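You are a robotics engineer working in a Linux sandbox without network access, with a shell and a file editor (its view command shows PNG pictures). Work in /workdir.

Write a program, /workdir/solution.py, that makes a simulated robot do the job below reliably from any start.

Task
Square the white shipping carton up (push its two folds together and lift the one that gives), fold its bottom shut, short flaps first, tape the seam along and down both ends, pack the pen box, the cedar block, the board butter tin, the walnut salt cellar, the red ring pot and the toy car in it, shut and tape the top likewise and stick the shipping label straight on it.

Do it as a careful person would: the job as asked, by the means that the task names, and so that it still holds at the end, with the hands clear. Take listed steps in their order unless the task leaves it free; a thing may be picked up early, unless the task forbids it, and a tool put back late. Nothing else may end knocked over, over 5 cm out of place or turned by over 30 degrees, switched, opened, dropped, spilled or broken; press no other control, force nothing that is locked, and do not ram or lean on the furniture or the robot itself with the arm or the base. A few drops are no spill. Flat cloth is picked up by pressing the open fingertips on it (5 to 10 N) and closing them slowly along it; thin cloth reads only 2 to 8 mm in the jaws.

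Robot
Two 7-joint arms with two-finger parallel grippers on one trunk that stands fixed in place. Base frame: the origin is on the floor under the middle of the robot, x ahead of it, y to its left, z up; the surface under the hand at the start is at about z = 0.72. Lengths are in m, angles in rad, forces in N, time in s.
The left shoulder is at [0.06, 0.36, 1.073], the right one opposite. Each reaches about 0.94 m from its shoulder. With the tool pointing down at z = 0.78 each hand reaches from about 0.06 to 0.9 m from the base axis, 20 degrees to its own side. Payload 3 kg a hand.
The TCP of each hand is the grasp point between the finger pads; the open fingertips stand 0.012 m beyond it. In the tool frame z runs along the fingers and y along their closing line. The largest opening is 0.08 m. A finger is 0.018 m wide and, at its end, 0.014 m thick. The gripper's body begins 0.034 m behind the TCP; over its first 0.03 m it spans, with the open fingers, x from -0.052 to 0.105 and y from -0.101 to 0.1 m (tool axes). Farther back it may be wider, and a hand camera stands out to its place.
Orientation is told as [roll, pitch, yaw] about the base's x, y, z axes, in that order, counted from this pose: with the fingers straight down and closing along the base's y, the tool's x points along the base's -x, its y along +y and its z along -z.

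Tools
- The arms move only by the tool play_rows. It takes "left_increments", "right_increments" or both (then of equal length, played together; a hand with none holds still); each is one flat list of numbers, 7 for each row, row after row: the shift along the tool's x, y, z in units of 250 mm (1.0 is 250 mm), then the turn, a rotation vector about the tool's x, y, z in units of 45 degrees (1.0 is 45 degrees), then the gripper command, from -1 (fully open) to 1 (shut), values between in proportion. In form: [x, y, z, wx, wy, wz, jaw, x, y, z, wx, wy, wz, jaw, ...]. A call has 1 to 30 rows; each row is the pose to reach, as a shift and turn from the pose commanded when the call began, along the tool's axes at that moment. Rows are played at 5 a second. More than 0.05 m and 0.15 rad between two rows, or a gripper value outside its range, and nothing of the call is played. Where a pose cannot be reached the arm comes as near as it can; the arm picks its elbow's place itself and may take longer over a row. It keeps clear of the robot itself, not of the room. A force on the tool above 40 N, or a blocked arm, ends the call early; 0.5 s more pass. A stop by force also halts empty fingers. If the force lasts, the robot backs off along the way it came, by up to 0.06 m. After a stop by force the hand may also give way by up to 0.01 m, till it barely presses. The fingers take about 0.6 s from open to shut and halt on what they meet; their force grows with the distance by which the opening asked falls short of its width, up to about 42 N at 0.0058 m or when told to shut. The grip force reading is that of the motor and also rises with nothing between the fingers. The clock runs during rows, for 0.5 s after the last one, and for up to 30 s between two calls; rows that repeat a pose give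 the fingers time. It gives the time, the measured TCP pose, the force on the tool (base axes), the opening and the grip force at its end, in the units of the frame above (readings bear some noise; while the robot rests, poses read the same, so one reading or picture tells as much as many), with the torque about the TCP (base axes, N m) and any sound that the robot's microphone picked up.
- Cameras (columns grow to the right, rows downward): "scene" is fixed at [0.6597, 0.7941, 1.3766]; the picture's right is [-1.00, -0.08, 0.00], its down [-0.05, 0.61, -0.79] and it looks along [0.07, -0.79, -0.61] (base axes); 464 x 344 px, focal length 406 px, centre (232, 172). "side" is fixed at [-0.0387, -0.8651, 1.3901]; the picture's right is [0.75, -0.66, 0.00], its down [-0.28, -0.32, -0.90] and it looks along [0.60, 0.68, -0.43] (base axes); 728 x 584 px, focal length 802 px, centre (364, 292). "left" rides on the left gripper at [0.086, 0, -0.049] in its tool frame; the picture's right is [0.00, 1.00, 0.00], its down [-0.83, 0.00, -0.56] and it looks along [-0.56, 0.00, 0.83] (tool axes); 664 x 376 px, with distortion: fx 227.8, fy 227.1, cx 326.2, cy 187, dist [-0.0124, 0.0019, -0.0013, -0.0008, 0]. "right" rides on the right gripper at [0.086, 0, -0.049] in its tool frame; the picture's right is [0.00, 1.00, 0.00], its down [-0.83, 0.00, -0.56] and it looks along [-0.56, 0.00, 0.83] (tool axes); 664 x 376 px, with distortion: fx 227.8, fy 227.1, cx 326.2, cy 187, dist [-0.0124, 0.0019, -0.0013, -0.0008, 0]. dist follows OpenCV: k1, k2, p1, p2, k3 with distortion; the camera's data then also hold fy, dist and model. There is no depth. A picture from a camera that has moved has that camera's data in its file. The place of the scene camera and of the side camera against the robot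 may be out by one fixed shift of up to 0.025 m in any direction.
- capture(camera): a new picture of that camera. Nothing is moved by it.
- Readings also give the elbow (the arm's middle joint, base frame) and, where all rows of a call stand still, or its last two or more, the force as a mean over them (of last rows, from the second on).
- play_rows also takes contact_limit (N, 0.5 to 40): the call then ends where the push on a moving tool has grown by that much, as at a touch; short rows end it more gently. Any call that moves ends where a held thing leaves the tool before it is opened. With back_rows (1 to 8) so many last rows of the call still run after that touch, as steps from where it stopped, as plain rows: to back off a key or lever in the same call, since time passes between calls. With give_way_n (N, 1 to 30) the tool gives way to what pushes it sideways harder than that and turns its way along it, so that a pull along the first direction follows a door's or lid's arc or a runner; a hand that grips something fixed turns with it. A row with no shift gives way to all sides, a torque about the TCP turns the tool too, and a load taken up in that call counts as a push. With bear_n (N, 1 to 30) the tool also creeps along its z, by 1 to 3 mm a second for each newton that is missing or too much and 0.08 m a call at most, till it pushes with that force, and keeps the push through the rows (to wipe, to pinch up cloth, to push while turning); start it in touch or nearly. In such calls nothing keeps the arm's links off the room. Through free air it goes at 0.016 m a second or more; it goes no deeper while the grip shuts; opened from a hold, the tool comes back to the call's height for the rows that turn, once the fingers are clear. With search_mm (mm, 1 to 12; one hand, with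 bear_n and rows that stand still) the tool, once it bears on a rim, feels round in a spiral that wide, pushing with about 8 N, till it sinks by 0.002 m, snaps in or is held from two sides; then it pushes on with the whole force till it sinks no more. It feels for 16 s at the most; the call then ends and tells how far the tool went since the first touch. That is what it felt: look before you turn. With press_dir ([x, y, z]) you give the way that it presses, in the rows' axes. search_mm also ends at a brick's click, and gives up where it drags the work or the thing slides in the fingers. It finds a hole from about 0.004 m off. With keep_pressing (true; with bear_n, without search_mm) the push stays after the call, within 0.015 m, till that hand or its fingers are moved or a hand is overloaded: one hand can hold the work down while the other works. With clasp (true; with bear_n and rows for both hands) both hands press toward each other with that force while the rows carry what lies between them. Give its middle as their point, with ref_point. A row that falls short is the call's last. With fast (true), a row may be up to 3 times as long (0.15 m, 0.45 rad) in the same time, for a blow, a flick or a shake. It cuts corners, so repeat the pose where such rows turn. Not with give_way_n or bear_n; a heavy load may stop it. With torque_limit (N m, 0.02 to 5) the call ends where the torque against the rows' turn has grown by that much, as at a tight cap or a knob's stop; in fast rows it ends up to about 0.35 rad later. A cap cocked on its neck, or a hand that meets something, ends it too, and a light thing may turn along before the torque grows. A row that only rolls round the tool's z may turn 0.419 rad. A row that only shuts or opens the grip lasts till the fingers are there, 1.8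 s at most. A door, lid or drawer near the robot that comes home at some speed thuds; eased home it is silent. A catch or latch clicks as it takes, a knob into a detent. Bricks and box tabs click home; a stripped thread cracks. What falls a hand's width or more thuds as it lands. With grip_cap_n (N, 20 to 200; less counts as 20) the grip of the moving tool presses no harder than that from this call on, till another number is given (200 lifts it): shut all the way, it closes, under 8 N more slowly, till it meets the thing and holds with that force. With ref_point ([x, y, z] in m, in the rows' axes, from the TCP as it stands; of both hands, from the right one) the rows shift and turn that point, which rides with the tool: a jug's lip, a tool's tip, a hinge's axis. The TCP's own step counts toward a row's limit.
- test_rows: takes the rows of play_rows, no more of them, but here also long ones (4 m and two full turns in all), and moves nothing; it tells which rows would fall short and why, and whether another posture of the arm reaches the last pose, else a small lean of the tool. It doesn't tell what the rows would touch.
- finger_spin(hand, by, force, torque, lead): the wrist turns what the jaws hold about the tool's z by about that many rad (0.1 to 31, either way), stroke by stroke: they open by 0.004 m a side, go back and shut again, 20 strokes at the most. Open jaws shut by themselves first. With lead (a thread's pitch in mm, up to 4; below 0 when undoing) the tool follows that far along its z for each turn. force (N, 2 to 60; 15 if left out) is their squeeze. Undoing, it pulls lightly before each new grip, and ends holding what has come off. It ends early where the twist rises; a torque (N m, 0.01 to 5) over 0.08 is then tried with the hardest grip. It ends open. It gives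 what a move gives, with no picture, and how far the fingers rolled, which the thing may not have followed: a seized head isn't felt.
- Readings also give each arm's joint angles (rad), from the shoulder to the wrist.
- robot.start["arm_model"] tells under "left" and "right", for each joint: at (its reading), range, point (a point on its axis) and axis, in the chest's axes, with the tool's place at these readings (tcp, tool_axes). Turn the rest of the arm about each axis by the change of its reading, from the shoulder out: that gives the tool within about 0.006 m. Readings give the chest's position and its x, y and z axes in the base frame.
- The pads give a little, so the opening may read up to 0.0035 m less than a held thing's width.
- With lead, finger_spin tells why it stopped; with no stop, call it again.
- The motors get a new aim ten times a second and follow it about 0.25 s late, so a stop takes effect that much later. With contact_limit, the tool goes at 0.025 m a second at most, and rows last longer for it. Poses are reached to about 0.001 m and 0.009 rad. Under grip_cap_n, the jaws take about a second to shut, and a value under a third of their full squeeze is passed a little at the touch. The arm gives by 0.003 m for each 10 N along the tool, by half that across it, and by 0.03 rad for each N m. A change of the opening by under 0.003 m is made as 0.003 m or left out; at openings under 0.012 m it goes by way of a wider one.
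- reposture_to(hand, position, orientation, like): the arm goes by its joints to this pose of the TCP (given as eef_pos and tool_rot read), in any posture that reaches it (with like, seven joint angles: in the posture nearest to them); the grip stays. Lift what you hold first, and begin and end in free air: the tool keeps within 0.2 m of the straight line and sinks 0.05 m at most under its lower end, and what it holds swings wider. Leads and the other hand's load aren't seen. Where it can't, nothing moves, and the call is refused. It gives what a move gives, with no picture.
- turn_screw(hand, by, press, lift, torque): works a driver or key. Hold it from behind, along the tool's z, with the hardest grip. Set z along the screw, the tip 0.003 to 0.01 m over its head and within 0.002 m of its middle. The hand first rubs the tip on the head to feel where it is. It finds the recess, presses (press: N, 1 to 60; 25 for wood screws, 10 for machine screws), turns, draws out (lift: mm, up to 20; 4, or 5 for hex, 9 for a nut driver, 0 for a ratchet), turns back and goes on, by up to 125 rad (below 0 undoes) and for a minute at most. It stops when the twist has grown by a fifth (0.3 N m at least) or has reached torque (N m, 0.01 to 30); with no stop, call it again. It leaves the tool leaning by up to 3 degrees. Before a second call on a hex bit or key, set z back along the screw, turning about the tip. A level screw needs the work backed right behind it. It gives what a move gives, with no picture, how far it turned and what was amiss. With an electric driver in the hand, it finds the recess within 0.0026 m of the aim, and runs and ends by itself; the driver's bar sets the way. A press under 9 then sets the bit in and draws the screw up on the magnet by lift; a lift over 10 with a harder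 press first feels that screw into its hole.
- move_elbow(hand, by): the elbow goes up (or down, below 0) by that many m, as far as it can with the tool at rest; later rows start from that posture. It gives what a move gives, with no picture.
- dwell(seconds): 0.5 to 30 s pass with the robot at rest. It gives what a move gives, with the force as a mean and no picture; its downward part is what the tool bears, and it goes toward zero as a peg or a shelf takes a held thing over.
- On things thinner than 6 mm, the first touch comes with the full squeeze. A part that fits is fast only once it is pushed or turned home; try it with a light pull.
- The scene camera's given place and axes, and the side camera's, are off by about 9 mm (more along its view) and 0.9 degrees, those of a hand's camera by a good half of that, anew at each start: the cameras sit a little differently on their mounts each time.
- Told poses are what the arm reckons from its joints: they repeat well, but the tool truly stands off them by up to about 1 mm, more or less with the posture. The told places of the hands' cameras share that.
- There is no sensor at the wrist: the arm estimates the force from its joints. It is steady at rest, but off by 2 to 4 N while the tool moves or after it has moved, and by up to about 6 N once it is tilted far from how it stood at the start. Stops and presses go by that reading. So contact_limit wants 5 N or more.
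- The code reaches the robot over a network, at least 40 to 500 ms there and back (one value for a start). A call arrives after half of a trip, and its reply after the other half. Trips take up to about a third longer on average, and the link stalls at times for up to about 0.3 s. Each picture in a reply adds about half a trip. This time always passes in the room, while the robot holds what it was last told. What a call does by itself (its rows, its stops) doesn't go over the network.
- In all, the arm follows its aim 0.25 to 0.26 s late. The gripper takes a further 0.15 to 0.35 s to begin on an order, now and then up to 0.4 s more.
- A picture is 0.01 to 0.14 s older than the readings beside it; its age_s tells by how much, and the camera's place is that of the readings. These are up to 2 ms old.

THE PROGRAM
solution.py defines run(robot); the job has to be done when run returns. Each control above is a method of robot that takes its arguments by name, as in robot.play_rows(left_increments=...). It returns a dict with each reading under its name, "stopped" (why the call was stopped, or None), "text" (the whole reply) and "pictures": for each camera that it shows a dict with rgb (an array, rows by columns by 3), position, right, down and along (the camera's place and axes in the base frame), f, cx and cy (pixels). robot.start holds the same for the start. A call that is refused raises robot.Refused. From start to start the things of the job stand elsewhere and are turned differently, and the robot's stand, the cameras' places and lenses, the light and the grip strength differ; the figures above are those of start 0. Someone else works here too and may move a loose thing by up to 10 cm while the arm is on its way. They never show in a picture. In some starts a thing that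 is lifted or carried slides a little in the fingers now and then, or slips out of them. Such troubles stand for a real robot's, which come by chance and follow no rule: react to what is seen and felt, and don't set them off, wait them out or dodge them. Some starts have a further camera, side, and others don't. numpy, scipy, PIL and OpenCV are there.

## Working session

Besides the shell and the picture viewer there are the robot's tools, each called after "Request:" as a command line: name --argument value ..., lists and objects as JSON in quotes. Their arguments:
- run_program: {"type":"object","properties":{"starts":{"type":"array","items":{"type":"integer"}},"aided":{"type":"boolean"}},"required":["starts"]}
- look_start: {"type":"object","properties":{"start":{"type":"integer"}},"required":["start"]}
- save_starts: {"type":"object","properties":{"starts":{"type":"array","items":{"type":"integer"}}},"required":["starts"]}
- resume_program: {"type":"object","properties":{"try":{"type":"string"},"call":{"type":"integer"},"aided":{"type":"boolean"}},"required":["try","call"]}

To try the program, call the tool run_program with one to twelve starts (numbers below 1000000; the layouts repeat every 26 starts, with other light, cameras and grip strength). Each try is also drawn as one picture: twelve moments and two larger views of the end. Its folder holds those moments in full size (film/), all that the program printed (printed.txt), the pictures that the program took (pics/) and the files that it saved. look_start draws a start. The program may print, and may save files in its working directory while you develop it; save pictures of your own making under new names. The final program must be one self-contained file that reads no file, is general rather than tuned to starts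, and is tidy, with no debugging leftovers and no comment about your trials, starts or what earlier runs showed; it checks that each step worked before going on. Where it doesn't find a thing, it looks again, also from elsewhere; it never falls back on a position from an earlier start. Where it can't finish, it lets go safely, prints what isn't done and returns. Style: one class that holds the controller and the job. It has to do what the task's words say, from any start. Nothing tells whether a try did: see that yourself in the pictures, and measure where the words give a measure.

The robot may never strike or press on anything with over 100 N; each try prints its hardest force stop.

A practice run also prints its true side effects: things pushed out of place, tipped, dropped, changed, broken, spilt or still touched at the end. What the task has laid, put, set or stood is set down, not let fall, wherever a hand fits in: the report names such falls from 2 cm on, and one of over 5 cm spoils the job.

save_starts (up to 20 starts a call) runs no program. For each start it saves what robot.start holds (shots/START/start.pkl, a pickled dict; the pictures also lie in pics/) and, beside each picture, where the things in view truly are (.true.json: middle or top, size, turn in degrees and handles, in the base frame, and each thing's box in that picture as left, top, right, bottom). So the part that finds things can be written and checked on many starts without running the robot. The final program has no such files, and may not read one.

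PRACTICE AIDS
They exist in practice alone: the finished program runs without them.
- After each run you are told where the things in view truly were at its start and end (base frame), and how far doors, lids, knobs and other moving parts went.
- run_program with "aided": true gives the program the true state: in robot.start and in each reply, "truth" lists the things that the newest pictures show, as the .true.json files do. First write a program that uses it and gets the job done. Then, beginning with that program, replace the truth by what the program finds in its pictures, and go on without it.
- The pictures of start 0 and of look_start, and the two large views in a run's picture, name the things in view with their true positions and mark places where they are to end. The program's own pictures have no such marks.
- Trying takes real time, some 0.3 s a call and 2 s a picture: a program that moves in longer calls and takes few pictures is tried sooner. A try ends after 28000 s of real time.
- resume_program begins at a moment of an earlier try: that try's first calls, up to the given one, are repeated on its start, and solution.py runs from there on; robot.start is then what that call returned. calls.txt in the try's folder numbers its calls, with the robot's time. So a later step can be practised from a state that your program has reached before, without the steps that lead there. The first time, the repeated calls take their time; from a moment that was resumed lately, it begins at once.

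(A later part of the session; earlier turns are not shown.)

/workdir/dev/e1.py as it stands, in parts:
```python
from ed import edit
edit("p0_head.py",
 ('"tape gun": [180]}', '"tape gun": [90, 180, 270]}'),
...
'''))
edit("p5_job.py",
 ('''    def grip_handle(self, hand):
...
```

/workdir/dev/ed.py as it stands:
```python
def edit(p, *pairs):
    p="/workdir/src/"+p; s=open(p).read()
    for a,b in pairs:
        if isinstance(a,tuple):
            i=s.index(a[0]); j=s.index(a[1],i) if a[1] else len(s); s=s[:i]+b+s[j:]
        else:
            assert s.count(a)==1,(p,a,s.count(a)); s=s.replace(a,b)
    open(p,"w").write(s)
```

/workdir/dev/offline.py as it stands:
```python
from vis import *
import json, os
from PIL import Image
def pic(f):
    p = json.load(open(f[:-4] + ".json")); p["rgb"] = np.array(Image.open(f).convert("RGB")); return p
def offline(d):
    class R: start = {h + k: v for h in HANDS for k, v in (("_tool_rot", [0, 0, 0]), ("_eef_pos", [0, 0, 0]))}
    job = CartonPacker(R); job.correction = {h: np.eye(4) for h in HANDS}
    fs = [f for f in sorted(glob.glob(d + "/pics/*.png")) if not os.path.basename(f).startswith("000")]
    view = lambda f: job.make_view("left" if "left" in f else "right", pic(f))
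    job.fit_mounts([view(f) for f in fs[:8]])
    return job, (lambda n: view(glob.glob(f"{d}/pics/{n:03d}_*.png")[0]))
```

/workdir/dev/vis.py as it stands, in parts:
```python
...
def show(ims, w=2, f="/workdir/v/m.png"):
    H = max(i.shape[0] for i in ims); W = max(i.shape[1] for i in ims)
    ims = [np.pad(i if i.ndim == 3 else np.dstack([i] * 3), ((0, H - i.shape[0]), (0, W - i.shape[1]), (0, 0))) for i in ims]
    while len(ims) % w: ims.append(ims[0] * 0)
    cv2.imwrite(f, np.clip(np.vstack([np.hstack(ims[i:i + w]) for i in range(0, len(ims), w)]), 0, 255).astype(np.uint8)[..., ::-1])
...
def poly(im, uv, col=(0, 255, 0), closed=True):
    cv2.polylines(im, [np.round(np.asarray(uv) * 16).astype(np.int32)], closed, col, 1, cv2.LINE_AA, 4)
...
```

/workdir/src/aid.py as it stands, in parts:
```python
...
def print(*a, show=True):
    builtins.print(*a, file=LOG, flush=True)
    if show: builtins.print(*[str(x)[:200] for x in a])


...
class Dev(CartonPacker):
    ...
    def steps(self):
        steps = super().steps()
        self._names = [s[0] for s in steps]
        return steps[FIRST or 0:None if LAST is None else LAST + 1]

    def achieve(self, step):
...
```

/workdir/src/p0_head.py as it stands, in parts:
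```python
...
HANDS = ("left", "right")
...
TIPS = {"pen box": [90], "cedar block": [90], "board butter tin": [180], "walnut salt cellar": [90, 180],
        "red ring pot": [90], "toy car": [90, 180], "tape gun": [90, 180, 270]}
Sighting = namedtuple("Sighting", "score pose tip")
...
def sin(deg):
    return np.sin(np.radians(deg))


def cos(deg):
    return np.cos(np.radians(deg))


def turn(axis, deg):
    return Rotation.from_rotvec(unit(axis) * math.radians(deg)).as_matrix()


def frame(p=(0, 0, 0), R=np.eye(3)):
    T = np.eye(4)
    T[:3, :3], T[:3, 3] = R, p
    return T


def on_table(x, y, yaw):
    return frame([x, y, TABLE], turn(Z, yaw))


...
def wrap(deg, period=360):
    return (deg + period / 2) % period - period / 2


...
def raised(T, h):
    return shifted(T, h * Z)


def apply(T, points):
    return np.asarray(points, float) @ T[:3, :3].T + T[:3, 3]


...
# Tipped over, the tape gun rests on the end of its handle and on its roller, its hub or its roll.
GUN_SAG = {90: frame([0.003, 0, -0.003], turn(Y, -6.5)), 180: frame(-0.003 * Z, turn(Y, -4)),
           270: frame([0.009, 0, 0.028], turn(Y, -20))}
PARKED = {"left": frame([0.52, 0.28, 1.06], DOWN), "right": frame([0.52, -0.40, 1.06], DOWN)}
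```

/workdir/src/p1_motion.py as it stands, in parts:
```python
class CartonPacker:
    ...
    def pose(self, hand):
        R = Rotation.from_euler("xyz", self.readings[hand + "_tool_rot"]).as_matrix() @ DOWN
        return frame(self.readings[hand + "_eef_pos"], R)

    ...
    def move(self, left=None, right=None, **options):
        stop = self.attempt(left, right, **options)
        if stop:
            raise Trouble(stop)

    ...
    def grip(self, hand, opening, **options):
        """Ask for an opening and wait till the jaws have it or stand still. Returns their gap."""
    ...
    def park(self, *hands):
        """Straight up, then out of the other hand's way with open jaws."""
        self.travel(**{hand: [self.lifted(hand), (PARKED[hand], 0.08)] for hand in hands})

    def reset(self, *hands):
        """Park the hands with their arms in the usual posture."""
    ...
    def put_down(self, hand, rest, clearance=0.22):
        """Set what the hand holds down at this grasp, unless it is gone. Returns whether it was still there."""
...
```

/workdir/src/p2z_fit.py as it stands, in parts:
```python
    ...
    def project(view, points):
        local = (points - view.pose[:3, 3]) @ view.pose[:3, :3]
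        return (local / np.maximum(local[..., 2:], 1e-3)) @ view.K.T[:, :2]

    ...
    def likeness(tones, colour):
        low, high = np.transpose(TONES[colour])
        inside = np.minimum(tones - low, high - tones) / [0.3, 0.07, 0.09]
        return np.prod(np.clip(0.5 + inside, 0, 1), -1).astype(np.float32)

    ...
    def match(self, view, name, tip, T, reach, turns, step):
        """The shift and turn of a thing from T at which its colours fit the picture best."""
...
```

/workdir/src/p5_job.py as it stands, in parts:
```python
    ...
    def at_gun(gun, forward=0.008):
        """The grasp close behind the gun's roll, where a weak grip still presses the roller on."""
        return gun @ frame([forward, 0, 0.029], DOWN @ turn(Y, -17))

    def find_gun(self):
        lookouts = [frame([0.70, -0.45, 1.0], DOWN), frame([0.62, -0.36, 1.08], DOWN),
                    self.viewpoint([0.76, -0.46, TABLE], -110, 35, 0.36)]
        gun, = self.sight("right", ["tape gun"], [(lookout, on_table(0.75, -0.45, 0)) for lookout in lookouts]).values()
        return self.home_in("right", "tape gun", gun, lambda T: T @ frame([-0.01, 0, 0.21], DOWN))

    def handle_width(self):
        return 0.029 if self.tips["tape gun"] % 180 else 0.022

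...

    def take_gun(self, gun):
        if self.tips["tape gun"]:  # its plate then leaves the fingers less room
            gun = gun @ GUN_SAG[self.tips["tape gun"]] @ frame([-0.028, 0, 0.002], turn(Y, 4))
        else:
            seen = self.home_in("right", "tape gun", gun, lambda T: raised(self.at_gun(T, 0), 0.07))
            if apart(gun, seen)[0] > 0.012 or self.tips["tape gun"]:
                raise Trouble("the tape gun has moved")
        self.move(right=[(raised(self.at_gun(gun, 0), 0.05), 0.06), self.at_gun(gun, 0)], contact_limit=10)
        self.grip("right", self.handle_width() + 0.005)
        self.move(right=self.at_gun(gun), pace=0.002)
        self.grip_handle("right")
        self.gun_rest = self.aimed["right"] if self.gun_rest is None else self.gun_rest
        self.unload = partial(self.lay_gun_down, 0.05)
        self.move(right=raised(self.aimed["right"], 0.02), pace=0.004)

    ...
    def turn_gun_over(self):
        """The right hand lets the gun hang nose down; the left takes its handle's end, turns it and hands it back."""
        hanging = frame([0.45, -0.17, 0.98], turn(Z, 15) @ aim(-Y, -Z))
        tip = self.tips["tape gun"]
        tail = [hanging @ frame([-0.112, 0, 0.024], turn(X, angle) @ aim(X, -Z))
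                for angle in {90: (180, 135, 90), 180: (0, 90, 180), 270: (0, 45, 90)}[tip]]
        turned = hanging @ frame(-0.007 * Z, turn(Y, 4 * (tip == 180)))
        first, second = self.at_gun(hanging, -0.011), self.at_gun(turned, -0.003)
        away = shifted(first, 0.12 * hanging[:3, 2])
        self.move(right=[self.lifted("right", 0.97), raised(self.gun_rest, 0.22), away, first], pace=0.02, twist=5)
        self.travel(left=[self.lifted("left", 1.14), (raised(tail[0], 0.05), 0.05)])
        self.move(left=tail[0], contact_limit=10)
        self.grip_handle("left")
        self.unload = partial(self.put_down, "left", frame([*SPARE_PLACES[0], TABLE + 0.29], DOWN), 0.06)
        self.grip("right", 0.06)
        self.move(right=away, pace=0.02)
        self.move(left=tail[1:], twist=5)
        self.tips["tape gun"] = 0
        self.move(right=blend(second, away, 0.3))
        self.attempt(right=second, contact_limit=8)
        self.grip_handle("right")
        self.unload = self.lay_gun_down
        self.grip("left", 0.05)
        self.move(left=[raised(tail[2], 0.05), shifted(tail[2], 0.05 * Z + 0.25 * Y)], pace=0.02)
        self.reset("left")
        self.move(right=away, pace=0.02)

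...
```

View /workdir/v/m.png

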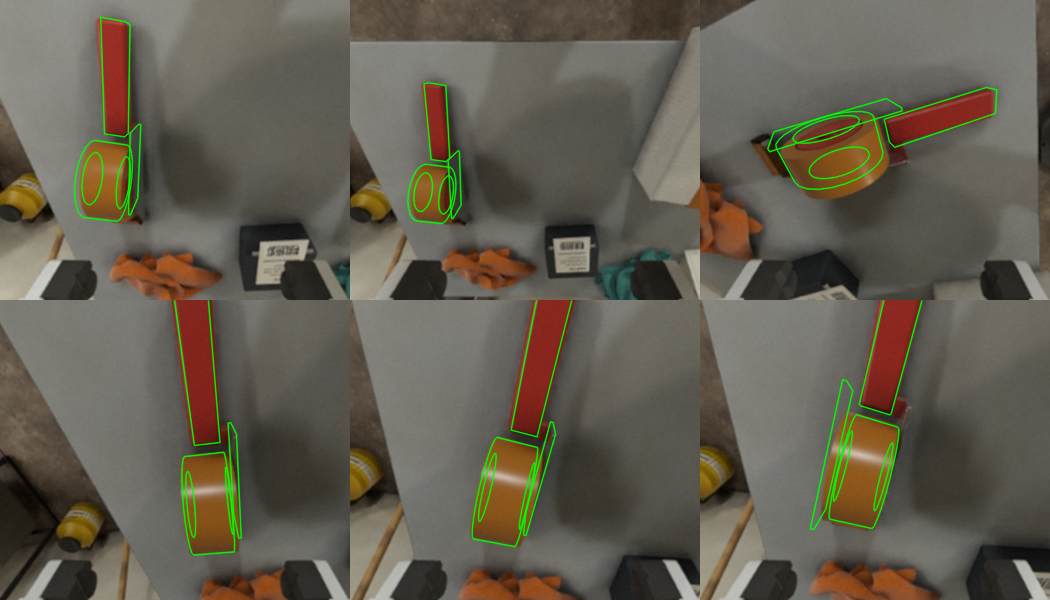

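```bash
cd /workdir/dev && cat > edge3.py <<'E'
from offline import *
from scipy.optimize import minimize
job, V = offline("/workdir/runs/083_start1017")
views = [V(n) for n in (787, 790, 793, 796, 799, 803)]
flat = [V(n) for n in (593, 596, 599)]
def like(v): return {c: job.likeness(v.tones - job.white["right"], c) for c in ("red", "tape")}
def solid(l, w, u, v, lo, hi):
    rim = [(a*l/2, b*w/2) for a in (1,-1) for b in (1,-1)] if w else [(cos(a)*l/2, sin(a)*l/2) for a in range(0,360,10)]
    return np.array([[u+a, v+b, z] for a, b in rim for z in (lo, hi)])
def mask(v, P):
    m = np.zeros((376*3, 664*3), np.uint8)
    cv2.fillConvexPoly(m, cv2.convexHull(np.round(((job.project(v, P)+.5)*3-.5)*16).astype(np.int32)), 255, cv2.LINE_8, 4)
    return cv2.resize(m, (664, 376), interpolation=cv2.INTER_AREA) / 255.
L = [like(v) for v in views + flat]
for l in L: l["any"] = np.clip(l["red"] + l["tape"], 0, 1)
def poses(p):
    E = on_table(.724+p[0]/100, -.552+p[1]/100, -6+p[2]*3) @ frame([0,0,.0244+p[3]/100], turn(Y, -6.5-p[4]*3) @ turn(X, 90+p[5]*5)) @ frame(-.0285*Z)
    F = on_table(.7205+p[6]/100, -.4848+p[7]/100, 5.7+p[8]*3)
    return [E]*6 + [F]*3
def parts(p):
    return solid(.129+p[9]/100, .02, -.0545, 0, .015-p[10]/100, .042+p[10]/100), solid(.108+p[11]/100, 0, .072+p[12]/100, .0265+p[13]/100, .008+p[14]/100, .054+p[15]/100)
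def cost(p):
    H, R = parts(p); c = 0
    for v, l, T in zip(views + flat, L, poses(p)):
        m = np.maximum(mask(v, apply(T, H)), mask(v, apply(T, R)))
        c += np.sum(m * (1 - 2 * l["any"]) * v.clear) * (np.linalg.norm(v.pose[:3,3] - T[:3,3]) / .3) ** 2
    return c / 1000
r = minimize(cost, np.zeros(16), method="Powell", options=dict(maxfev=2500, xtol=.01, ftol=1e-4)); p = r.x
print(cost(np.zeros(16)), r.fun, p.round(2))
ims = []
for v, T in zip(views, poses(p)):
    im = v.rgb.copy()
    for P in parts(p): poly(im, cv2.convexHull(job.project(v, apply(T, P)).astype(np.float32))[:, 0])
    ims.append(im[:300, 130:480])
show(ims, 3)
job.gun_rest = np.eye(4)
for v in views:
    out = []
    for tip in (0, 90, 180, 270):
        T = job.match(v, "tape gun", tip, on_table(.724, -.552, -6), .03, np.arange(-12, 13, 2), .0015).pose
        s = job.match(v, "tape gun", tip, T, .004, np.arange(-3, 3.1, .75), .0007); out.append(round(float(s.score), 2))
    print(out)
E
time python3 edge3.py
```

```text
-58.86836937550407 -61.47946802510627 [ 0.21 -0.18 -0.06 -0.41  0.52 -0.53  0.43 -0.02 -0.23 -0.13  0.25 -0.25 -0.27  0.24  0.04  0.14]
[0.43, 0.8, 0.46, 0.69]
[0.43, 0.74, 0.45, 0.64]
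[0.5, 0.78, 0.44, 0.78]
[0.37, 0.77, 0.44, 0.76]
[0.36, 0.74, 0.42, 0.74]
[0.33, 0.67, 0.41, 0.67]
real	0m38.499s
user	0m52.169s
sys	0m4.625s
```

```bash
cd /workdir/dev && cat > e2.py <<'E'
from ed import edit
edit("p0_head.py", ('"tape gun": [90, 180, 270]}', '"tape gun": [90, 180]}'),
     ("90: frame([0.003, 0, -0.003], turn(Y, -6.5))", "90: frame([0.003, 0, -0.004], turn(Y, -7))"))
edit("p5_job.py",
 ('return 0.029 if', 'return 0.03 if'),
 ('''    def take_gun(self, gun):
        if self.tips["tape gun"]:  # its plate then leaves the fingers less room
            gun = gun @ GUN_SAG[self.tips["tape gun"]] @ frame([-0.028, 0, 0.002], turn(Y, 4))
''', '''    def take_gun(self, gun):
        def tipped(tip):  # its plate then leaves the fingers less room
            return gun @ GUN_SAG[tip] @ frame([-0.028, 0, 0.002], turn(Y, 4))

        if self.tips["tape gun"] == 90:  # on edge it looks alike either way up: feel for the higher handle
            probe = raised(self.at_gun(tipped(270), 0), 0.008)
            self.move(right=[(raised(probe, 0.05), 0.06), probe], contact_limit=10)
            self.tips["tape gun"] = 270 if self.grip("right", 0, grip_cap_n=20) > 0.015 else 90
            self.grip("right", 0.06)
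        if self.tips["tape gun"]:
            gun = tipped(self.tips["tape gun"])
'''))
E
python3 e2.py && cd .. && python3 build.py -r 83:1017 24 -l 24
```

```text
resume 083_start1017 call 604
```

Request:
resume_program --try "083_start1017" --call 603 --aided true

```text
start 1017: the program ran to its end; ended at 1502 s after 130 calls; force stops 0; side effects: none; picture: runs/084_start1017/film.png
truly, at the start (base frame, m): white shipping carton middle [0.686, -0.066, 0.722], turned -79.0 degrees; pen box middle [0.908, 0.206, 0.747], turned -97.0 degrees; white shipping carton inside top [0.642, -0.074, 0.808], turned -79.0 degrees; cedar block middle [0.736, 0.185, 0.746], turned -101.0 degrees; board butter tin middle [0.833, 0.265, 0.748], turned -98.0 degrees; walnut salt cellar middle [0.82, 0.172, 0.753], turned -98.0 degrees; red ring pot middle [0.749, 0.278, 0.752], turned -98.0 degrees; toy car middle [0.668, 0.239, 0.752], turned -94.0 degrees; shipping label middle [0.952, -0.303, 0.795], turned -85.0 degrees; white shipping carton back bottom flap middle [0.625, -0.25, 0.732], turned to 0.0 degrees (shut 90.0, open 0.0); white shipping carton right bottom flap middle [0.635, -0.284, 0.725], turned to -0.0 degrees (shut 90.0, open 0.0); white shipping carton back wall middle [0.717, -0.233, 0.732], turned to 178.0 degrees (shut 90.0, open 0.0); white shipping carton right wall middle [0.724, -0.267, 0.725], turned to 2.0 degrees (shut 90.0, open 0.0); white shipping carton front bottom flap middle [0.594, -0.083, 0.722], turned to 0.0 degrees (shut 90.0, open 0.0); white shipping carton back top flap middle [0.81, -0.215, 0.732], turned to 0.0 degrees (shut 90.0, open 0.0); white shipping carton right top flap middle [0.812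, -0.251, 0.725], turned to -0.0 degrees (shut 90.0, open 0.0)
truly, at the end (base frame, m): white shipping carton middle [0.654, -0.164, 0.772], turned 171.0 degrees; pen box middle [0.593, -0.072, 0.739], turned -78.0 degrees; white shipping carton inside top [0.668, -0.078, 0.728], turned 171.0 degrees; cedar block middle [0.766, -0.055, 0.738], turned -93.0 degrees; board butter tin middle [0.719, -0.052, 0.74], turned -53.0 degrees; walnut salt cellar middle [0.747, -0.118, 0.746], turned -145.0 degrees; red ring pot middle [0.672, -0.109, 0.741], turned -107.0 degrees; toy car middle [0.642, -0.046, 0.743], turned -98.0 degrees; shipping label middle [0.952, -0.303, 0.795], turned -85.0 degrees; white shipping carton front top flap middle [0.661, -0.121, 0.823], turned to 90.2 degrees (shut 90.0, open 0.0); red tape gun middle [0.755, -0.539, 0.766], turned -5.0 degrees; white shipping carton right top flap middle [0.59, -0.066, 0.819], turned to 90.0 degrees (shut 90.0, open 0.0); white shipping carton back top flap middle [0.674, -0.035, 0.823], turned to 90.2 degrees (shut 90.0, open 0.0); white shipping carton back wall middle [0.681, 0.008, 0.772], turned to 90.2 degrees (shut 90.0, open 0.0); order board middle [0.787, 0.223, 0.727], turned -98.0 degrees; white shipping carton right wall middle [0.547, -0.059, 0.772], turned to 89.8 degrees (shut 90.0, open 0.0)
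truly, parts that move: white shipping carton back bottom flap turns from 90 (shut) to 0 (open) degrees: 0 at the start, -0.4 to 90.3 on the way, 90 at the end; white shipping carton right bottom flap turns from 90 (shut) to 0 (open) degrees: -0 at the start, -0 to 124.1 on the way, 89.7 at the end; white shipping carton back wall turns from 90 (shut) to 0 (open) degrees: 178 at the start, 45.1 to 178 on the way, 90.2 at the end; white shipping carton right wall turns from 90 (shut) to 0 (open) degrees: 2 at the start, 2 to 134.9 on the way, 89.8 at the end; white shipping carton front bottom flap turns from 90 (shut) to 0 (open) degrees: 0 at the start, -2.2 to 90.3 on the way, 90 at the end; white shipping carton back top flap turns from 90 (shut) to 0 (open) degrees: 0 at the start, -0.2 to 90.3 on the way, 90.2 at the end; white shipping carton right top flap turns from 90 (shut) to 0 (open) degrees: -0 at the start, -0 to 122.6 on the way, 90 at the end; white shipping carton left wall turns from 90 (shut) to 0 (open) degrees: 2 at the start, 2 to 89.9 on the way, 89.8 at the end
While trying to put the tape gun back after the top: the jaws missed the tape gun's handle
While trying to put the tape gun back after the top: the jaws missed the tape gun's handle
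While trying to put the tape gun back after the top: the jaws missed the tape gun's handle
While trying to put the tape gun back after the top: the jaws missed the tape gun's handle
While trying to put the tape gun back after the top: the jaws missed the tape gun's handle
-- 24 put the tape gun back after the top: 5 tries, call 729
Not done: put the tape gun back after the top.
== end call=734 t=1502 real=267
```

```bash
cd /workdir && head -32 runs/084_start1017/log.txt | cut -c1-190; grep -n "grip_handle" runs/084_start1017/log.txt | cut -c1-150 | head -12
```

```text
== 24 put the tape gun back after the top call=604 t=1237 real=0
[605 1238s] rise:319 | l [0.52,0.279,1.06] e[0.0,0.0,-0.1] F[1,0,1] g0.0781 | r [0.521,-0.4,1.06] e[0.0,0.0,0.0] F[2,2,1] g0.0800 
[606 1241s] find_carton:602 | l [0.571,0.081,1.041] e[-0.1,0.6,0.1] F[1,-1,-1] g0.0781 | r [0.57,-0.237,1.041] e[-0.6,-0.5,-0.1] F[2,1,1] g0.0800 
[607 1242s] look:388 | l [0.571,0.081,1.041] e[-0.2,0.5,0.1] F[1,-2,-1] g0.0781 | r [0.57,-0.237,1.041] e[-0.7,-0.5,-0.1] F[1,1,1] g0.0800 
   fit [ 0.6668 -0.0783] [-8.7] 0.83
   true [ 0.6675 -0.078 ] -9 [90.2, 90.0, 90.2, 90.0] box [-0.075,-0.006,0.019] y-78.0 t0; block [0.094,0.038,0.018] y-93.0 t0; tin [0.047,0.034,0.02] y-53.0 t0; cellar [0.085,-0.027,0.026] 
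[610 1246s] park:323 | l [0.52,0.28,1.06] e[0.5,0.3,0.1] F[1,-1,0] g0.0781 
[611 1249s] sight:756 | r [0.699,-0.45,1.0] e[-1.2,-0.4,-0.5] F[1,2,2] g0.0800 
[612 1250s] look:388 | r [0.699,-0.45,0.999] e[-1.0,-0.1,-0.9] F[1,2,2] g0.0800 
   spot tape gun 0.81 [ 0.7178 -0.549   0.72  ] -5.3 tip90 ([0.749, -0.554, 0.766], -5.0, 90)
[614 1254s] home_in:768 | r [0.706,-0.548,0.929] e[-1.5,-0.2,-0.7] F[2,1,1] g0.0800 
[615 1255s] look:388 | r [0.706,-0.548,0.929] e[-1.5,0.1,-1.0] F[2,1,1] g0.0800 
   spot tape gun 0.78 [ 0.7178 -0.5475  0.72  ] -4.5 tip90 ([0.749, -0.554, 0.766], -5.0, 90)
[617 1265s] take_gun:1041 | r [0.69,-0.545,0.776] e[-1.4,0.1,-0.1] F[2,1,2] g0.0601 
[618 1269s] take_gun:1042 | r [0.69,-0.546,0.775] e[-1.5,-0.3,-1.1] F[3,3,2] g0.0000 
[619 1270s] take_gun:1043 | r [0.69,-0.545,0.775] e[-1.8,-0.0,-1.2] F[2,2,2] g0.0598 
[620 1274s] take_gun:1050 | r [0.689,-0.545,0.742] e[-1.9,-0.1,-1.0] F[2,1,3] g0.0598 
[621 1276s] take_gun:1051 | r [0.69,-0.545,0.743] e[-1.9,0.1,-0.6] F[2,1,1] g0.0347 
[622 1278s] take_gun:1052 | r [0.698,-0.545,0.743] e[-1.9,0.8,-0.9] F[2,1,1] g0.0347 
[623 1280s] grip_handle:1032 | r [0.698,-0.545,0.743] e[-1.9,0.9,-0.8] F[2,1,1] g0.0341 
While trying to put the tape gun back after the top: the jaws missed the tape gun's handle
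[624 1283s] let_go:353 | l [0.52,0.281,1.09] e[-0.5,0.7,-0.3] F[1,-1,-1] g0.0781 | r [0.687,-0.545,0.771] e[-1.7,-0.0,-0.8] F[2,0,1] g0.0440 
[625 1284s] reset:328 | l [0.52,0.281,1.09] e[-0.5,0.7,-0.3] F[1,-1,0] g0.0781 
[627 1287s] reset:328 | r [0.688,-0.546,1.049] e[-1.1,-0.4,-1.3] F[3,1,0] g0.0440 
[629 1290s] rise:319 | l [0.52,0.28,1.06] e[-0.0,0.1,-0.5] F[1,-1,1] g0.0781 | r [0.52,-0.401,1.06] e[-0.1,-0.8,-0.1] F[1,2,0] g0.0440 
[630 1292s] find_carton:602 | l [0.568,0.08,1.041] e[0.2,-0.4,-0.4] F[1,-3,-1] g0.0781 | r [0.567,-0.236,1.041] e[-0.6,0.4,0.1] F[1,0,2] g0.0800 
[631 1293s] look:388 | l [0.568,0.08,1.041] e[0.2,0.0,-0.6] F[1,-3,1] g0.0781 | r [0.567,-0.237,1.041] e[-0.5,0.1,0.1] F[1,0,2] g0.0800 
   fit [ 0.667  -0.0783] [-8.8] 0.84
   true [ 0.6675 -0.078 ] -9 [90.2, 90.0, 90.2, 90.0] box [-0.075,-0.006,0.019] y-78.0 t0; block [0.094,0.038,0.018] y-93.0 t0; tin [0.047,0.034,0.02] y-53.0 t0; cellar [0.085,-0.027,0.026] 
[634 1296s] park:323 | l [0.52,0.28,1.061] e[0.2,-0.1,0.6] F[2,-2,0] g0.0781 
[635 1299s] sight:756 | r [0.7,-0.451,1.0] e[0.0,-0.7,0.0] F[2,2,1] g0.0800 
[636 1300s] look:388 | r [0.7,-0.45,1.0] e[-0.3,-0.4,-0.1] F[2,2,1] g0.0800 
20:[623 1280s] grip_handle:1032 | r [0.698,-0.545,0.743] e[-1.9,0.9,-0.8] F[2,1,1] g0.0341 
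43:[647 1330s] grip_handle:1032 | r [0.7,-0.542,0.744] e[-0.2,-0.5,-0.2] F[1,1,3] g0.0341 
66:[671 1381s] grip_handle:1032 | r [0.701,-0.54,0.744] e[-0.5,-0.2,-0.4] F[3,1,1] g0.0341 
89:[695 1430s] grip_handle:1032 | r [0.702,-0.537,0.744] e[-0.3,-0.3,-0.3] F[1,2,3] g0.0341 
112:[719 1480s] grip_handle:1032 | r [0.704,-0.533,0.744] e[-0.3,0.1,-0.1] F[3,2,2] g0.0341 
```

```bash
cd /workdir/dev && python3 - <<'E'
from ed import edit
edit("p5_job.py", ('return 0.03 if', 'return 0.034 if'),
 ('(raised(tail[0], 0.05), 0.05)])', '(raised(tail[0], 0.05), 0.06)])'),
 ('self.grip("left", 0.05)\n        self.move(left=[raised(tail[2]', 'self.grip("left", 0.06)\n        self.move(left=[raised(tail[2]'))
E
cd .. && cat > exp/edge270.py <<'E'
step = job.steps()[0]
print("first", job.achieve(step))
job.park("left")
gun = job.find_gun()
job.tips["tape gun"] = 180
job.gun_rest = rest = job.at_gun(gun)
job.take_gun(gun)
job.tips["tape gun"] = 90
widths = [0.022, 0.034]
job.handle_width = lambda: widths.pop(0)
usual = job.at_gun
job.at_gun = lambda g, f=0.008: usual(g, -0.013 if f == -0.003 else f)
job.turn_gun_over()
del job.handle_width, job.at_gun
job.put_down("right", raised(job.at_gun(on_table(.71, -.52, -12) @ GUN_SAG[270] @ frame([-0.03, 0, 0.002], turn(Y, 4))), -0.005), 0.1)
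job.reset(*HANDS)
job.views = None
print("second", job.achieve(step))
job.find_gun()
E
python3 build.py -r 83:1017 24 -l 24 -x exp/edge270.py
```

```text
resume 083_start1017 call 604
```

Request:
resume_program --try "083_start1017" --call 603 --aided true

```text
start 1017: the program crashed; ended at 1687 s after 187 calls; force stops 0; side effects: wj gun is still touched; picture: runs/085_start1017/film.png
truly, at the start (base frame, m): white shipping carton middle [0.686, -0.066, 0.722], turned -79.0 degrees; pen box middle [0.908, 0.206, 0.747], turned -97.0 degrees; white shipping carton inside top [0.642, -0.074, 0.808], turned -79.0 degrees; cedar block middle [0.736, 0.185, 0.746], turned -101.0 degrees; board butter tin middle [0.833, 0.265, 0.748], turned -98.0 degrees; walnut salt cellar middle [0.82, 0.172, 0.753], turned -98.0 degrees; red ring pot middle [0.749, 0.278, 0.752], turned -98.0 degrees; toy car middle [0.668, 0.239, 0.752], turned -94.0 degrees; shipping label middle [0.952, -0.303, 0.795], turned -85.0 degrees; white shipping carton back bottom flap middle [0.625, -0.25, 0.732], turned to 0.0 degrees (shut 90.0, open 0.0); white shipping carton right bottom flap middle [0.635, -0.284, 0.725], turned to -0.0 degrees (shut 90.0, open 0.0); white shipping carton back wall middle [0.717, -0.233, 0.732], turned to 178.0 degrees (shut 90.0, open 0.0); white shipping carton right wall middle [0.724, -0.267, 0.725], turned to 2.0 degrees (shut 90.0, open 0.0); white shipping carton front bottom flap middle [0.594, -0.083, 0.722], turned to 0.0 degrees (shut 90.0, open 0.0); white shipping carton back top flap middle [0.81, -0.215, 0.732], turned to 0.0 degrees (shut 90.0, open 0.0); white shipping carton right top flap middle [0.812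, -0.251, 0.725], turned to -0.0 degrees (shut 90.0, open 0.0)
truly, at the end (base frame, m): white shipping carton middle [0.654, -0.164, 0.772], turned 171.0 degrees; shipping label middle [0.952, -0.303, 0.795], turned -85.0 degrees; red tape gun middle [0.792, -0.474, 0.766], turned 6.0 degrees; label feeder middle [0.978, -0.301, 0.757], turned -85.0 degrees; buffing towel middle [1.064, -0.526, 0.745], its own corners [[1.011, -0.509, 0.721], [1.078, -0.622, 0.721], [1.029, -0.599, 0.77], [1.113, -0.409, 0.721]], 20% lying open; white shipping carton front bottom flap middle [0.661, -0.121, 0.722], turned to 90.0 degrees (shut 90.0, open 0.0); white shipping carton front top flap middle [0.661, -0.121, 0.823], turned to 90.2 degrees (shut 90.0, open 0.0); white shipping carton left wall middle [0.788, -0.097, 0.772], turned to 89.8 degrees (shut 90.0, open 0.0); white shipping carton back top flap middle [0.674, -0.035, 0.823], turned to 90.2 degrees (shut 90.0, open 0.0); white shipping carton right top flap middle [0.59, -0.066, 0.819], turned to 90.0 degrees (shut 90.0, open 0.0); white shipping carton back wall middle [0.681, 0.008, 0.772], turned to 90.2 degrees (shut 90.0, open 0.0); order board middle [0.787, 0.223, 0.727], turned -98.0 degrees; white shipping carton right wall middle [0.547, -0.059, 0.772], turned to 89.8 degrees (shut 90.0, open 0.0)
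truly, parts that move: white shipping carton back bottom flap turns from 90 (shut) to 0 (open) degrees: 0 at the start, 0 to 0 on the way, 0 at the end; white shipping carton right bottom flap turns from 90 (shut) to 0 (open) degrees: -0 at the start, -0 to -0 on the way, -0 at the end; white shipping carton back wall turns from 90 (shut) to 0 (open) degrees: 178 at the start, 90.2 to 178 on the way, 90.2 at the end; white shipping carton right wall turns from 90 (shut) to 0 (open) degrees: 2 at the start, 2 to 89.8 on the way, 89.8 at the end; white shipping carton front bottom flap turns from 90 (shut) to 0 (open) degrees: 0 at the start, 0 to 90 on the way, 90 at the end; white shipping carton back top flap turns from 90 (shut) to 0 (open) degrees: 0 at the start, 0 to 90.2 on the way, 90.2 at the end; white shipping carton right top flap turns from 90 (shut) to 0 (open) degrees: -0 at the start, -0 to 90 on the way, 90 at the end; white shipping carton front top flap turns from 90 (shut) to 0 (open) degrees: 90.2 at the start, 90.2 to 90.2 on the way, 90.2 at the end
While trying to put the tape gun back after the top: the left hand fell short by 0.026 m and 6 degrees
While trying to put the tape gun back after the top: the left hand fell short by 0.026 m and 6 degrees
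While trying to put the tape gun back after the top: the left hand fell short by 0.026 m and 5 degrees
While trying to put the tape gun back after the top: the left hand fell short by 0.023 m and 5 degrees
While trying to put the tape gun back after the top: the left hand fell short by 0.025 m and 6 degrees
-- 24 put the tape gun back after the top: 5 tries, call 779
first False
Traceback (most recent call last):
  File "solution.py", line 1678, in run
    exec(CODE, {**globals(), 'job': job, 'self': job})
    ~~~~^^^^^^^^^^^^^^^^^^^^^^^^^^^^^^^^^^^^^^^^^^^^^^
  File "<string>", line 7, in <module>
  File "solution.py", line 1053, in take_gun
    self.grip_handle("right")
    ~~~~~~~~~~~~~~~~^^^^^^^^^
  File "solution.py", line 1033, in grip_handle
    raise Trouble("the jaws missed the tape gun's handle")
<run_path>.Trouble: the jaws missed the tape gun's handle
```

```bash
cd /workdir && sed -n 19,32p runs/085_start1017/log.txt | cut -c1-220; grep -l turn_gun_over runs/*/log.txt | head; f=$(grep -l turn_gun_over runs/0[0-7]*/log.txt | tail -1); grep turn_gun_over $f | cut -c1-130 | tail -14
```

```text
[622 1276s] take_gun:1052 | r [0.698,-0.546,0.742] e[-2.1,0.1,-1.6] F[2,1,1] g0.0387 
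[623 1278s] grip_handle:1032 | r [0.698,-0.546,0.743] e[-2.1,0.0,-1.4] F[2,1,1] g0.0341 
[624 1279s] grip_handle:1032 | r [0.698,-0.546,0.743] e[-2.1,-0.1,-1.4] F[1,1,3] g0.0341 
[625 1281s] take_gun:1056 | r [0.698,-0.546,0.763] e[-2.4,0.1,-0.7] F[2,2,-4] g0.0341 
[627 1291s] turn_gun_over:1071 | r [0.456,-0.198,0.992] e[-1.0,-0.6,0.8] F[1,2,-6] g0.0341 
[628 1298s] turn_gun_over:1072 | l [0.459,-0.168,1.142] e[0.0,0.0,0.0] F[1,-1,0] g0.0601 
   STOP 628 the left hand fell short by 0.026 m and 6 degrees {'left': [1.773, 1.307, -1.932, 1.349, 1.377, 1.972, 2.072]}
While trying to put the tape gun back after the top: the left hand fell short by 0.026 m and 6 degrees
[629 1299s] put_down:339 | r [0.456,-0.199,0.992] e[0.1,0.0,-0.1] F[1,2,-6] g0.0341 
[630 1304s] put_down:342 | r [0.728,-0.484,0.769] e[-0.2,-0.3,0.1] F[2,1,-2] g0.0341 
[631 1306s] put_down:343 | r [0.728,-0.483,0.75] e[-0.0,0.3,1.4] F[2,2,-1] g0.0341 
[632 1307s] put_down:344 | r [0.728,-0.484,0.75] e[-0.2,-0.1,0.5] F[3,1,2] g0.0580 
[633 1309s] put_down:346 | r [0.727,-0.484,0.799] e[-0.7,-0.1,-0.4] F[2,1,1] g0.0580 
[634 1312s] let_go:353 | l [0.459,-0.168,1.161] e[0.0,0.0,0.0] F[1,0,-1] g0.0701 | r [0.721,-0.484,0.82] e[0.0,0.0,0.0] F[3,2,1] g0.0679 
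runs/071_start3/log.txt
runs/071_start33/log.txt
runs/072_start3/log.txt
runs/073_start3/log.txt
runs/085_start1017/log.txt
[43 92s] turn_gun_over:1055 | l [0.456,-0.193,1.092] e[-0.1,-0.2,0.0] F[0,0,-1] g0.0500 
[44 96s] turn_gun_over:1056 | l [0.455,0.056,1.142] e[-1.1,-0.4,-0.1] F[1,-2,0] g0.0500 
[47 106s] turn_gun_over:1058 | r [0.488,-0.314,0.992] e[-0.2,-0.3,0.6] F[0,-2,1] g0.0221 
[71 162s] turn_gun_over:1042 | r [0.458,-0.198,0.991] e[0.1,0.0,0.1] F[0,-3,-3] g0.0221 
[72 165s] turn_gun_over:1043 | l [0.456,-0.193,1.142] e[0.3,0.2,-0.3] F[3,0,0] g0.0500 
[73 168s] turn_gun_over:1044 | l [0.456,-0.193,1.092] e[-0.0,-0.2,-0.4] F[2,0,1] g0.0500 
[76 173s] turn_gun_over:1047 | r [0.457,-0.198,0.991] e[-0.1,0.1,0.2] F[0,-2,1] g0.0500 
[77 175s] turn_gun_over:1048 | r [0.488,-0.314,0.991] e[-0.2,-0.4,0.0] F[0,-2,1] g0.0500 
[79 185s] turn_gun_over:1049 | l [0.456,-0.193,1.092] e[-0.4,0.1,-0.2] F[1,0,2] g0.0218 
[80 186s] turn_gun_over:1051 | r [0.466,-0.23,0.986] e[0.0,0.3,0.1] F[0,-3,2] g0.0500 
[81 188s] turn_gun_over:1052 | r [0.456,-0.195,0.983] e[-0.3,-0.5,0.0] F[0,-3,1] g0.0500 
[84 194s] turn_gun_over:1055 | l [0.456,-0.193,1.092] e[-0.0,-0.1,0.2] F[1,0,0] g0.0500 
[85 198s] turn_gun_over:1056 | l [0.456,0.057,1.142] e[-0.6,-0.1,0.1] F[2,0,0] g0.0500 
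[88 208s] turn_gun_over:1058 | r [0.488,-0.314,0.991] e[-0.6,0.2,-0.1] F[-1,-2,-3] g0.0218 
```

```bash
cd /workdir/dev && python3 - <<'E'
from ed import edit
edit("p5_job.py", ('for angle in {90: (180, 135, 90), 180: (0, 90, 180), 270: (0, 45, 90)}[tip]]', 'for angle in np.linspace(0, -wrap(tip), 3)]'))
E
cd .. && sed -i 's/^print("first", job.achieve(step))/assert job.achieve(step)/' exp/edge270.py && python3 build.py -r 83:1017 24 -l 24 -x exp/edge270.py
```

```text
resume 083_start1017 call 604
```

Request:
resume_program --try "083_start1017" --call 603 --aided true

```text
start 1017: the program ran to its end; ended at 1624 s after 194 calls; force stops 0; side effects: none; picture: runs/086_start1017/film.png
truly, at the start (base frame, m): white shipping carton middle [0.686, -0.066, 0.722], turned -79.0 degrees; pen box middle [0.908, 0.206, 0.747], turned -97.0 degrees; white shipping carton inside top [0.642, -0.074, 0.808], turned -79.0 degrees; cedar block middle [0.736, 0.185, 0.746], turned -101.0 degrees; board butter tin middle [0.833, 0.265, 0.748], turned -98.0 degrees; walnut salt cellar middle [0.82, 0.172, 0.753], turned -98.0 degrees; red ring pot middle [0.749, 0.278, 0.752], turned -98.0 degrees; toy car middle [0.668, 0.239, 0.752], turned -94.0 degrees; shipping label middle [0.952, -0.303, 0.795], turned -85.0 degrees; white shipping carton back bottom flap middle [0.625, -0.25, 0.732], turned to 0.0 degrees (shut 90.0, open 0.0); white shipping carton right bottom flap middle [0.635, -0.284, 0.725], turned to -0.0 degrees (shut 90.0, open 0.0); white shipping carton back wall middle [0.717, -0.233, 0.732], turned to 178.0 degrees (shut 90.0, open 0.0); white shipping carton right wall middle [0.724, -0.267, 0.725], turned to 2.0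 degrees (shut 90.0, open 0.0); white shipping carton front bottom flap middle [0.594, -0.083, 0.722], turned to 0.0 degrees (shut 90.0, open 0.0); white shipping carton back top flap middle [0.81, -0.215, 0.732], turned to 0.0 degrees (shut 90.0, open 0.0); white shipping carton right top flap middle [0.812, -0.251, 0.725], turned to -0.0 degrees (shut 90.0, open 0.0)
truly, at the end (base frame, m): white shipping carton middle [0.654, -0.164, 0.772], turned 171.0 degrees; shipping label middle [0.952, -0.303, 0.795], turned -85.0 degrees; red tape gun middle [0.751, -0.533, 0.769], turned -9.0 degrees; white shipping carton right top flap middle [0.59, -0.066, 0.819], turned to 90.0 degrees (shut 90.0, open 0.0); white shipping carton back top flap middle [0.674, -0.035, 0.823], turned to 90.2 degrees (shut 90.0, open 0.0); white shipping carton back wall middle [0.681, 0.008, 0.772], turned to 90.2 degrees (shut 90.0, open 0.0); white shipping carton right wall middle [0.547, -0.059, 0.772], turned to 89.8 degrees (shut 90.0, open 0.0); white shipping carton front top flap middle [0.661, -0.121, 0.823], turned to 90.2 degrees (shut 90.0, open 0.0); white shipping carton front bottom flap middle [0.661, -0.121, 0.722], turned to 90.0 degrees (shut 90.0, open 0.0); white shipping carton left wall middle [0.788, -0.097, 0.772], turned to 89.8 degrees (shut 90.0, open 0.0); label feeder middle [0.978, -0.301, 0.757], turned -85.0 degrees; buffing towel middle [1.064, -0.526, 0.745], its own corners [[1.011, -0.509, 0.721], [1.078, -0.622, 0.721], [1.029, -0.599, 0.77], [1.113, -0.409, 0.721]], 20% lying open; order board middle [0.787, 0.223, 0.727], turned -98.0 degrees
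truly, parts that move: white shipping carton back bottom flap turns from 90 (shut) to 0 (open) degrees: 0 at the start, 0 to 0 on the way, 0 at the end; white shipping carton right bottom flap turns from 90 (shut) to 0 (open) degrees: -0 at the start, -0 to -0 on the way, -0 at the end; white shipping carton back wall turns from 90 (shut) to 0 (open) degrees: 178 at the start, 90.2 to 178 on the way, 90.2 at the end; white shipping carton right wall turns from 90 (shut) to 0 (open) degrees: 2 at the start, 2 to 89.8 on the way, 89.8 at the end; white shipping carton front bottom flap turns from 90 (shut) to 0 (open) degrees: 0 at the start, 0 to 90 on the way, 90 at the end; white shipping carton back top flap turns from 90 (shut) to 0 (open) degrees: 0 at the start, 0 to 90.2 on the way, 90.2 at the end; white shipping carton right top flap turns from 90 (shut) to 0 (open) degrees: -0 at the start, -0 to 90 on the way, 90 at the end; white shipping carton front top flap turns from 90 (shut) to 0 (open) degrees: 90.2 at the start, 90.2 to 90.2 on the way, 90.2 at the end
While trying to put the tape gun back after the top: stopped in row 7 (right hand): the force on the tool changed by as much as was asked; the commanded pose now lies on the row's line, as far along a
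While trying to put the tape gun back after the top: stopped in row 7 (right hand): the force on the tool changed by as much as was asked; the commanded pose now lies on the row's line, as far along a
While trying to put the tape gun back after the top: stopped in row 7 (right hand): the force on the tool changed by as much as was asked; the commanded pose now lies on the row's line, as far along a
While trying to put the tape gun back after the top: stopped in row 7 (right hand): the force on the tool changed by as much as was asked; the commanded pose now lies on the row's line, as far along a
While trying to put the tape gun back after the top: stopped in row 7 (right hand): the force on the tool changed by as much as was asked; the commanded pose now lies on the row's line, as far along a
-- 24 put the tape gun back after the top: 5 tries, call 792
second False
== end call=798 t=1623 real=439
```

```bash
cd /workdir && grep -E "spot|turn_gun_over|grip_handle|take_gun|put_down|STOP" runs/086_start1017/log.txt | cut -c1-125 | sed -n '10,28p;50,66p'; ls runs/086_start1017/pics/*right.png | tail -4
```

```text
[624 1280s] grip_handle:1032 | r [0.698,-0.546,0.744] e[-2.1,0.2,-0.4] F[0,2,2] g0.0341 
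[625 1282s] take_gun:1056 | r [0.698,-0.545,0.763] e[-2.6,0.6,-0.6] F[2,2,-4] g0.0341 
[627 1292s] turn_gun_over:1071 | r [0.456,-0.198,0.992] e[-1.6,-0.5,0.9] F[0,0,-4] g0.0341 
[628 1296s] turn_gun_over:1072 | l [0.456,-0.193,1.142] e[-0.1,0.6,0.1] F[2,-1,-1] g0.0601 
[629 1300s] turn_gun_over:1073 | l [0.456,-0.193,1.092] e[-0.7,0.5,0.3] F[0,-1,0] g0.0601 
[630 1301s] grip_handle:1032 | l [0.456,-0.193,1.092] e[-0.7,0.4,0.2] F[0,-1,0] g0.0338 
[631 1302s] grip_handle:1032 | l [0.456,-0.193,1.092] e[-0.7,0.4,0.2] F[-1,-1,0] g0.0338 
[632 1304s] turn_gun_over:1076 | r [0.456,-0.198,0.992] e[-1.1,-0.7,0.9] F[1,1,-2] g0.0601 
[633 1307s] turn_gun_over:1077 | r [0.488,-0.314,0.991] e[-0.7,0.0,0.4] F[2,1,-2] g0.0601 
[634 1312s] turn_gun_over:1078 | l [0.455,-0.193,1.091] e[-0.9,0.4,-0.9] F[0,0,-1] g0.0338 
[635 1314s] turn_gun_over:1080 | r [0.465,-0.229,0.986] e[-0.2,-0.8,0.9] F[1,1,-2] g0.0601 
[636 1316s] turn_gun_over:1081 | r [0.458,-0.202,0.985] e[0.0,0.0,0.0] F[2,2,-2] g0.0601 
   STOP 636 stopped in row 1 (right hand): the force on the tool changed by as much as was asked (hand on the other arm); the
[637 1318s] grip_handle:1032 | r [0.458,-0.202,0.984] e[0.4,-0.2,-0.4] F[5,1,-1] g0.0220 
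[638 1319s] grip_handle:1032 | r [0.458,-0.202,0.984] e[0.4,-0.2,-0.4] F[5,1,-1] g0.0220 
[639 1321s] turn_gun_over:1084 | l [0.456,-0.188,1.091] e[-1.3,2.9,1.1] F[-6,9,-2] g0.0583 
[640 1326s] turn_gun_over:1085 | l [0.456,0.056,1.142] e[-0.6,-0.8,0.2] F[1,1,1] g0.0598 
[643 1331s] turn_gun_over:1087 | r [0.489,-0.314,0.991] e[0.2,0.1,0.3] F[0,0,-5] g0.0220 
[644 1332s] put_down:339 | r [0.489,-0.314,0.992] e[0.0,0.0,0.5] F[0,0,-5] g0.0220 
[680 1409s] turn_gun_over:1080 | r [0.465,-0.228,0.991] e[-0.2,-0.3,-1.0] F[2,1,-1] g0.0601 
[681 1412s] turn_gun_over:1081 | r [0.458,-0.196,0.993] e[0.0,0.0,0.0] F[2,0,-2] g0.0601 
   STOP 681 stopped in row 1 (right hand): the force on the tool changed by as much as was asked (hand on the other arm); the
[682 1414s] grip_handle:1032 | r [0.458,-0.196,0.992] e[0.7,-0.1,-0.6] F[6,0,-1] g0.0344 
[683 1415s] grip_handle:1032 | r [0.458,-0.196,0.992] e[0.7,-0.1,-0.6] F[6,0,-2] g0.0344 
[684 1417s] turn_gun_over:1084 | l [0.453,-0.188,1.091] e[-3.8,3.1,-0.7] F[-9,15,-3] g0.0577 
[685 1422s] turn_gun_over:1085 | l [0.456,0.056,1.142] e[-0.4,-1.1,-0.0] F[1,-1,1] g0.0598 
[688 1427s] turn_gun_over:1087 | r [0.488,-0.313,0.992] e[-0.5,0.4,1.3] F[2,1,-5] g0.0341 
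[689 1428s] put_down:339 | r [0.488,-0.313,0.992] e[-0.6,0.7,1.4] F[2,0,-5] g0.0341 
[690 1433s] put_down:342 | r [0.69,-0.518,0.789] e[0.2,-2.2,4.3] F[3,1,-3] g0.0341 
[691 1435s] put_down:343 | r [0.691,-0.518,0.773] e[0.8,-2.1,8.1] F[2,2,4] g0.0341 
[692 1437s] put_down:344 | r [0.691,-0.518,0.773] e[0.0,0.0,0.0] F[3,0,1] g0.0580 
   STOP 692 the right hand fell short by 0.008 m and 2 degrees {'right': [-0.4, 0.789, 0.232, 2.082, 0.372, -0.349, -0.469]}
[693 1439s] put_down:346 | r [0.692,-0.518,0.811] e[0.4,0.9,-3.3] F[3,0,1] g0.0580 
   spot tape gun 0.77 [ 0.7208 -0.5267  0.72  ] -9.7 tip90 ([0.748, -0.532, 0.769], -10.0, 90)
   spot tape gun 0.73 [ 0.7268 -0.523   0.72  ] -9.0 tip90 ([0.748, -0.532, 0.769], -10.0, 90)
[710 1470s] take_gun:1041 | r [0.701,-0.518,0.799] e[0.0,0.0,0.0] F[4,1,2] g0.0601 
runs/086_start1017/pics/844_right.png
runs/086_start1017/pics/856_right.png
runs/086_start1017/pics/859_right.png
runs/086_start1017/pics/862_right.png
```

```bash
cd /workdir/dev && python3 - <<'E'
from ed import edit
edit("p0_head.py", ("270: frame([0.009, 0, 0.028], turn(Y, -20))", "270: frame([-0.006, 0, 0.028], turn(Y, -16))"))
edit("p5_job.py",
 ('self.at_gun(turned, -0.003)', 'self.at_gun(turned, 0.009)'),
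 ('''            probe = raised(self.at_gun(tipped(270), 0), 0.008)
            self.move(right=[(raised(probe, 0.05), 0.06), probe], contact_limit=10)
''', '''            come_down(raised(tipped(270), 0.008))
'''),
 ('''        if self.tips["tape gun"] == 90:  # on edge''', '''        def come_down(T):
            self.move(right=[(self.at_gun(T @ frame(0.05 * Z), 0), 0.06), self.at_gun(T, 0)], contact_limit=10)

        if self.tips["tape gun"] == 90:  # on edge'''),
 ('''        self.move(right=[(raised(self.at_gun(gun, 0), 0.05), 0.06), self.at_gun(gun, 0)], contact_limit=10)
''', '''        come_down(gun)
'''))
E
cd .. && python3 - <<'E'
s=open("exp/edge270.py").read()
s=s.replace("-0.013 if f == -0.003","-0.013 if f == 0.009").replace("GUN_SAG[270] @ frame([-0.03, 0, 0.002], turn(Y, 4))), -0.005)","GUN_SAG[270] @ frame([-0.015, 0, 0.002], turn(Y, 4))), -0.003)")
open("exp/edge270.py","w").write(s)
E
python3 build.py -r 83:1017 24 -l 24 -x exp/edge270.py
```

```text
resume 083_start1017 call 604
```

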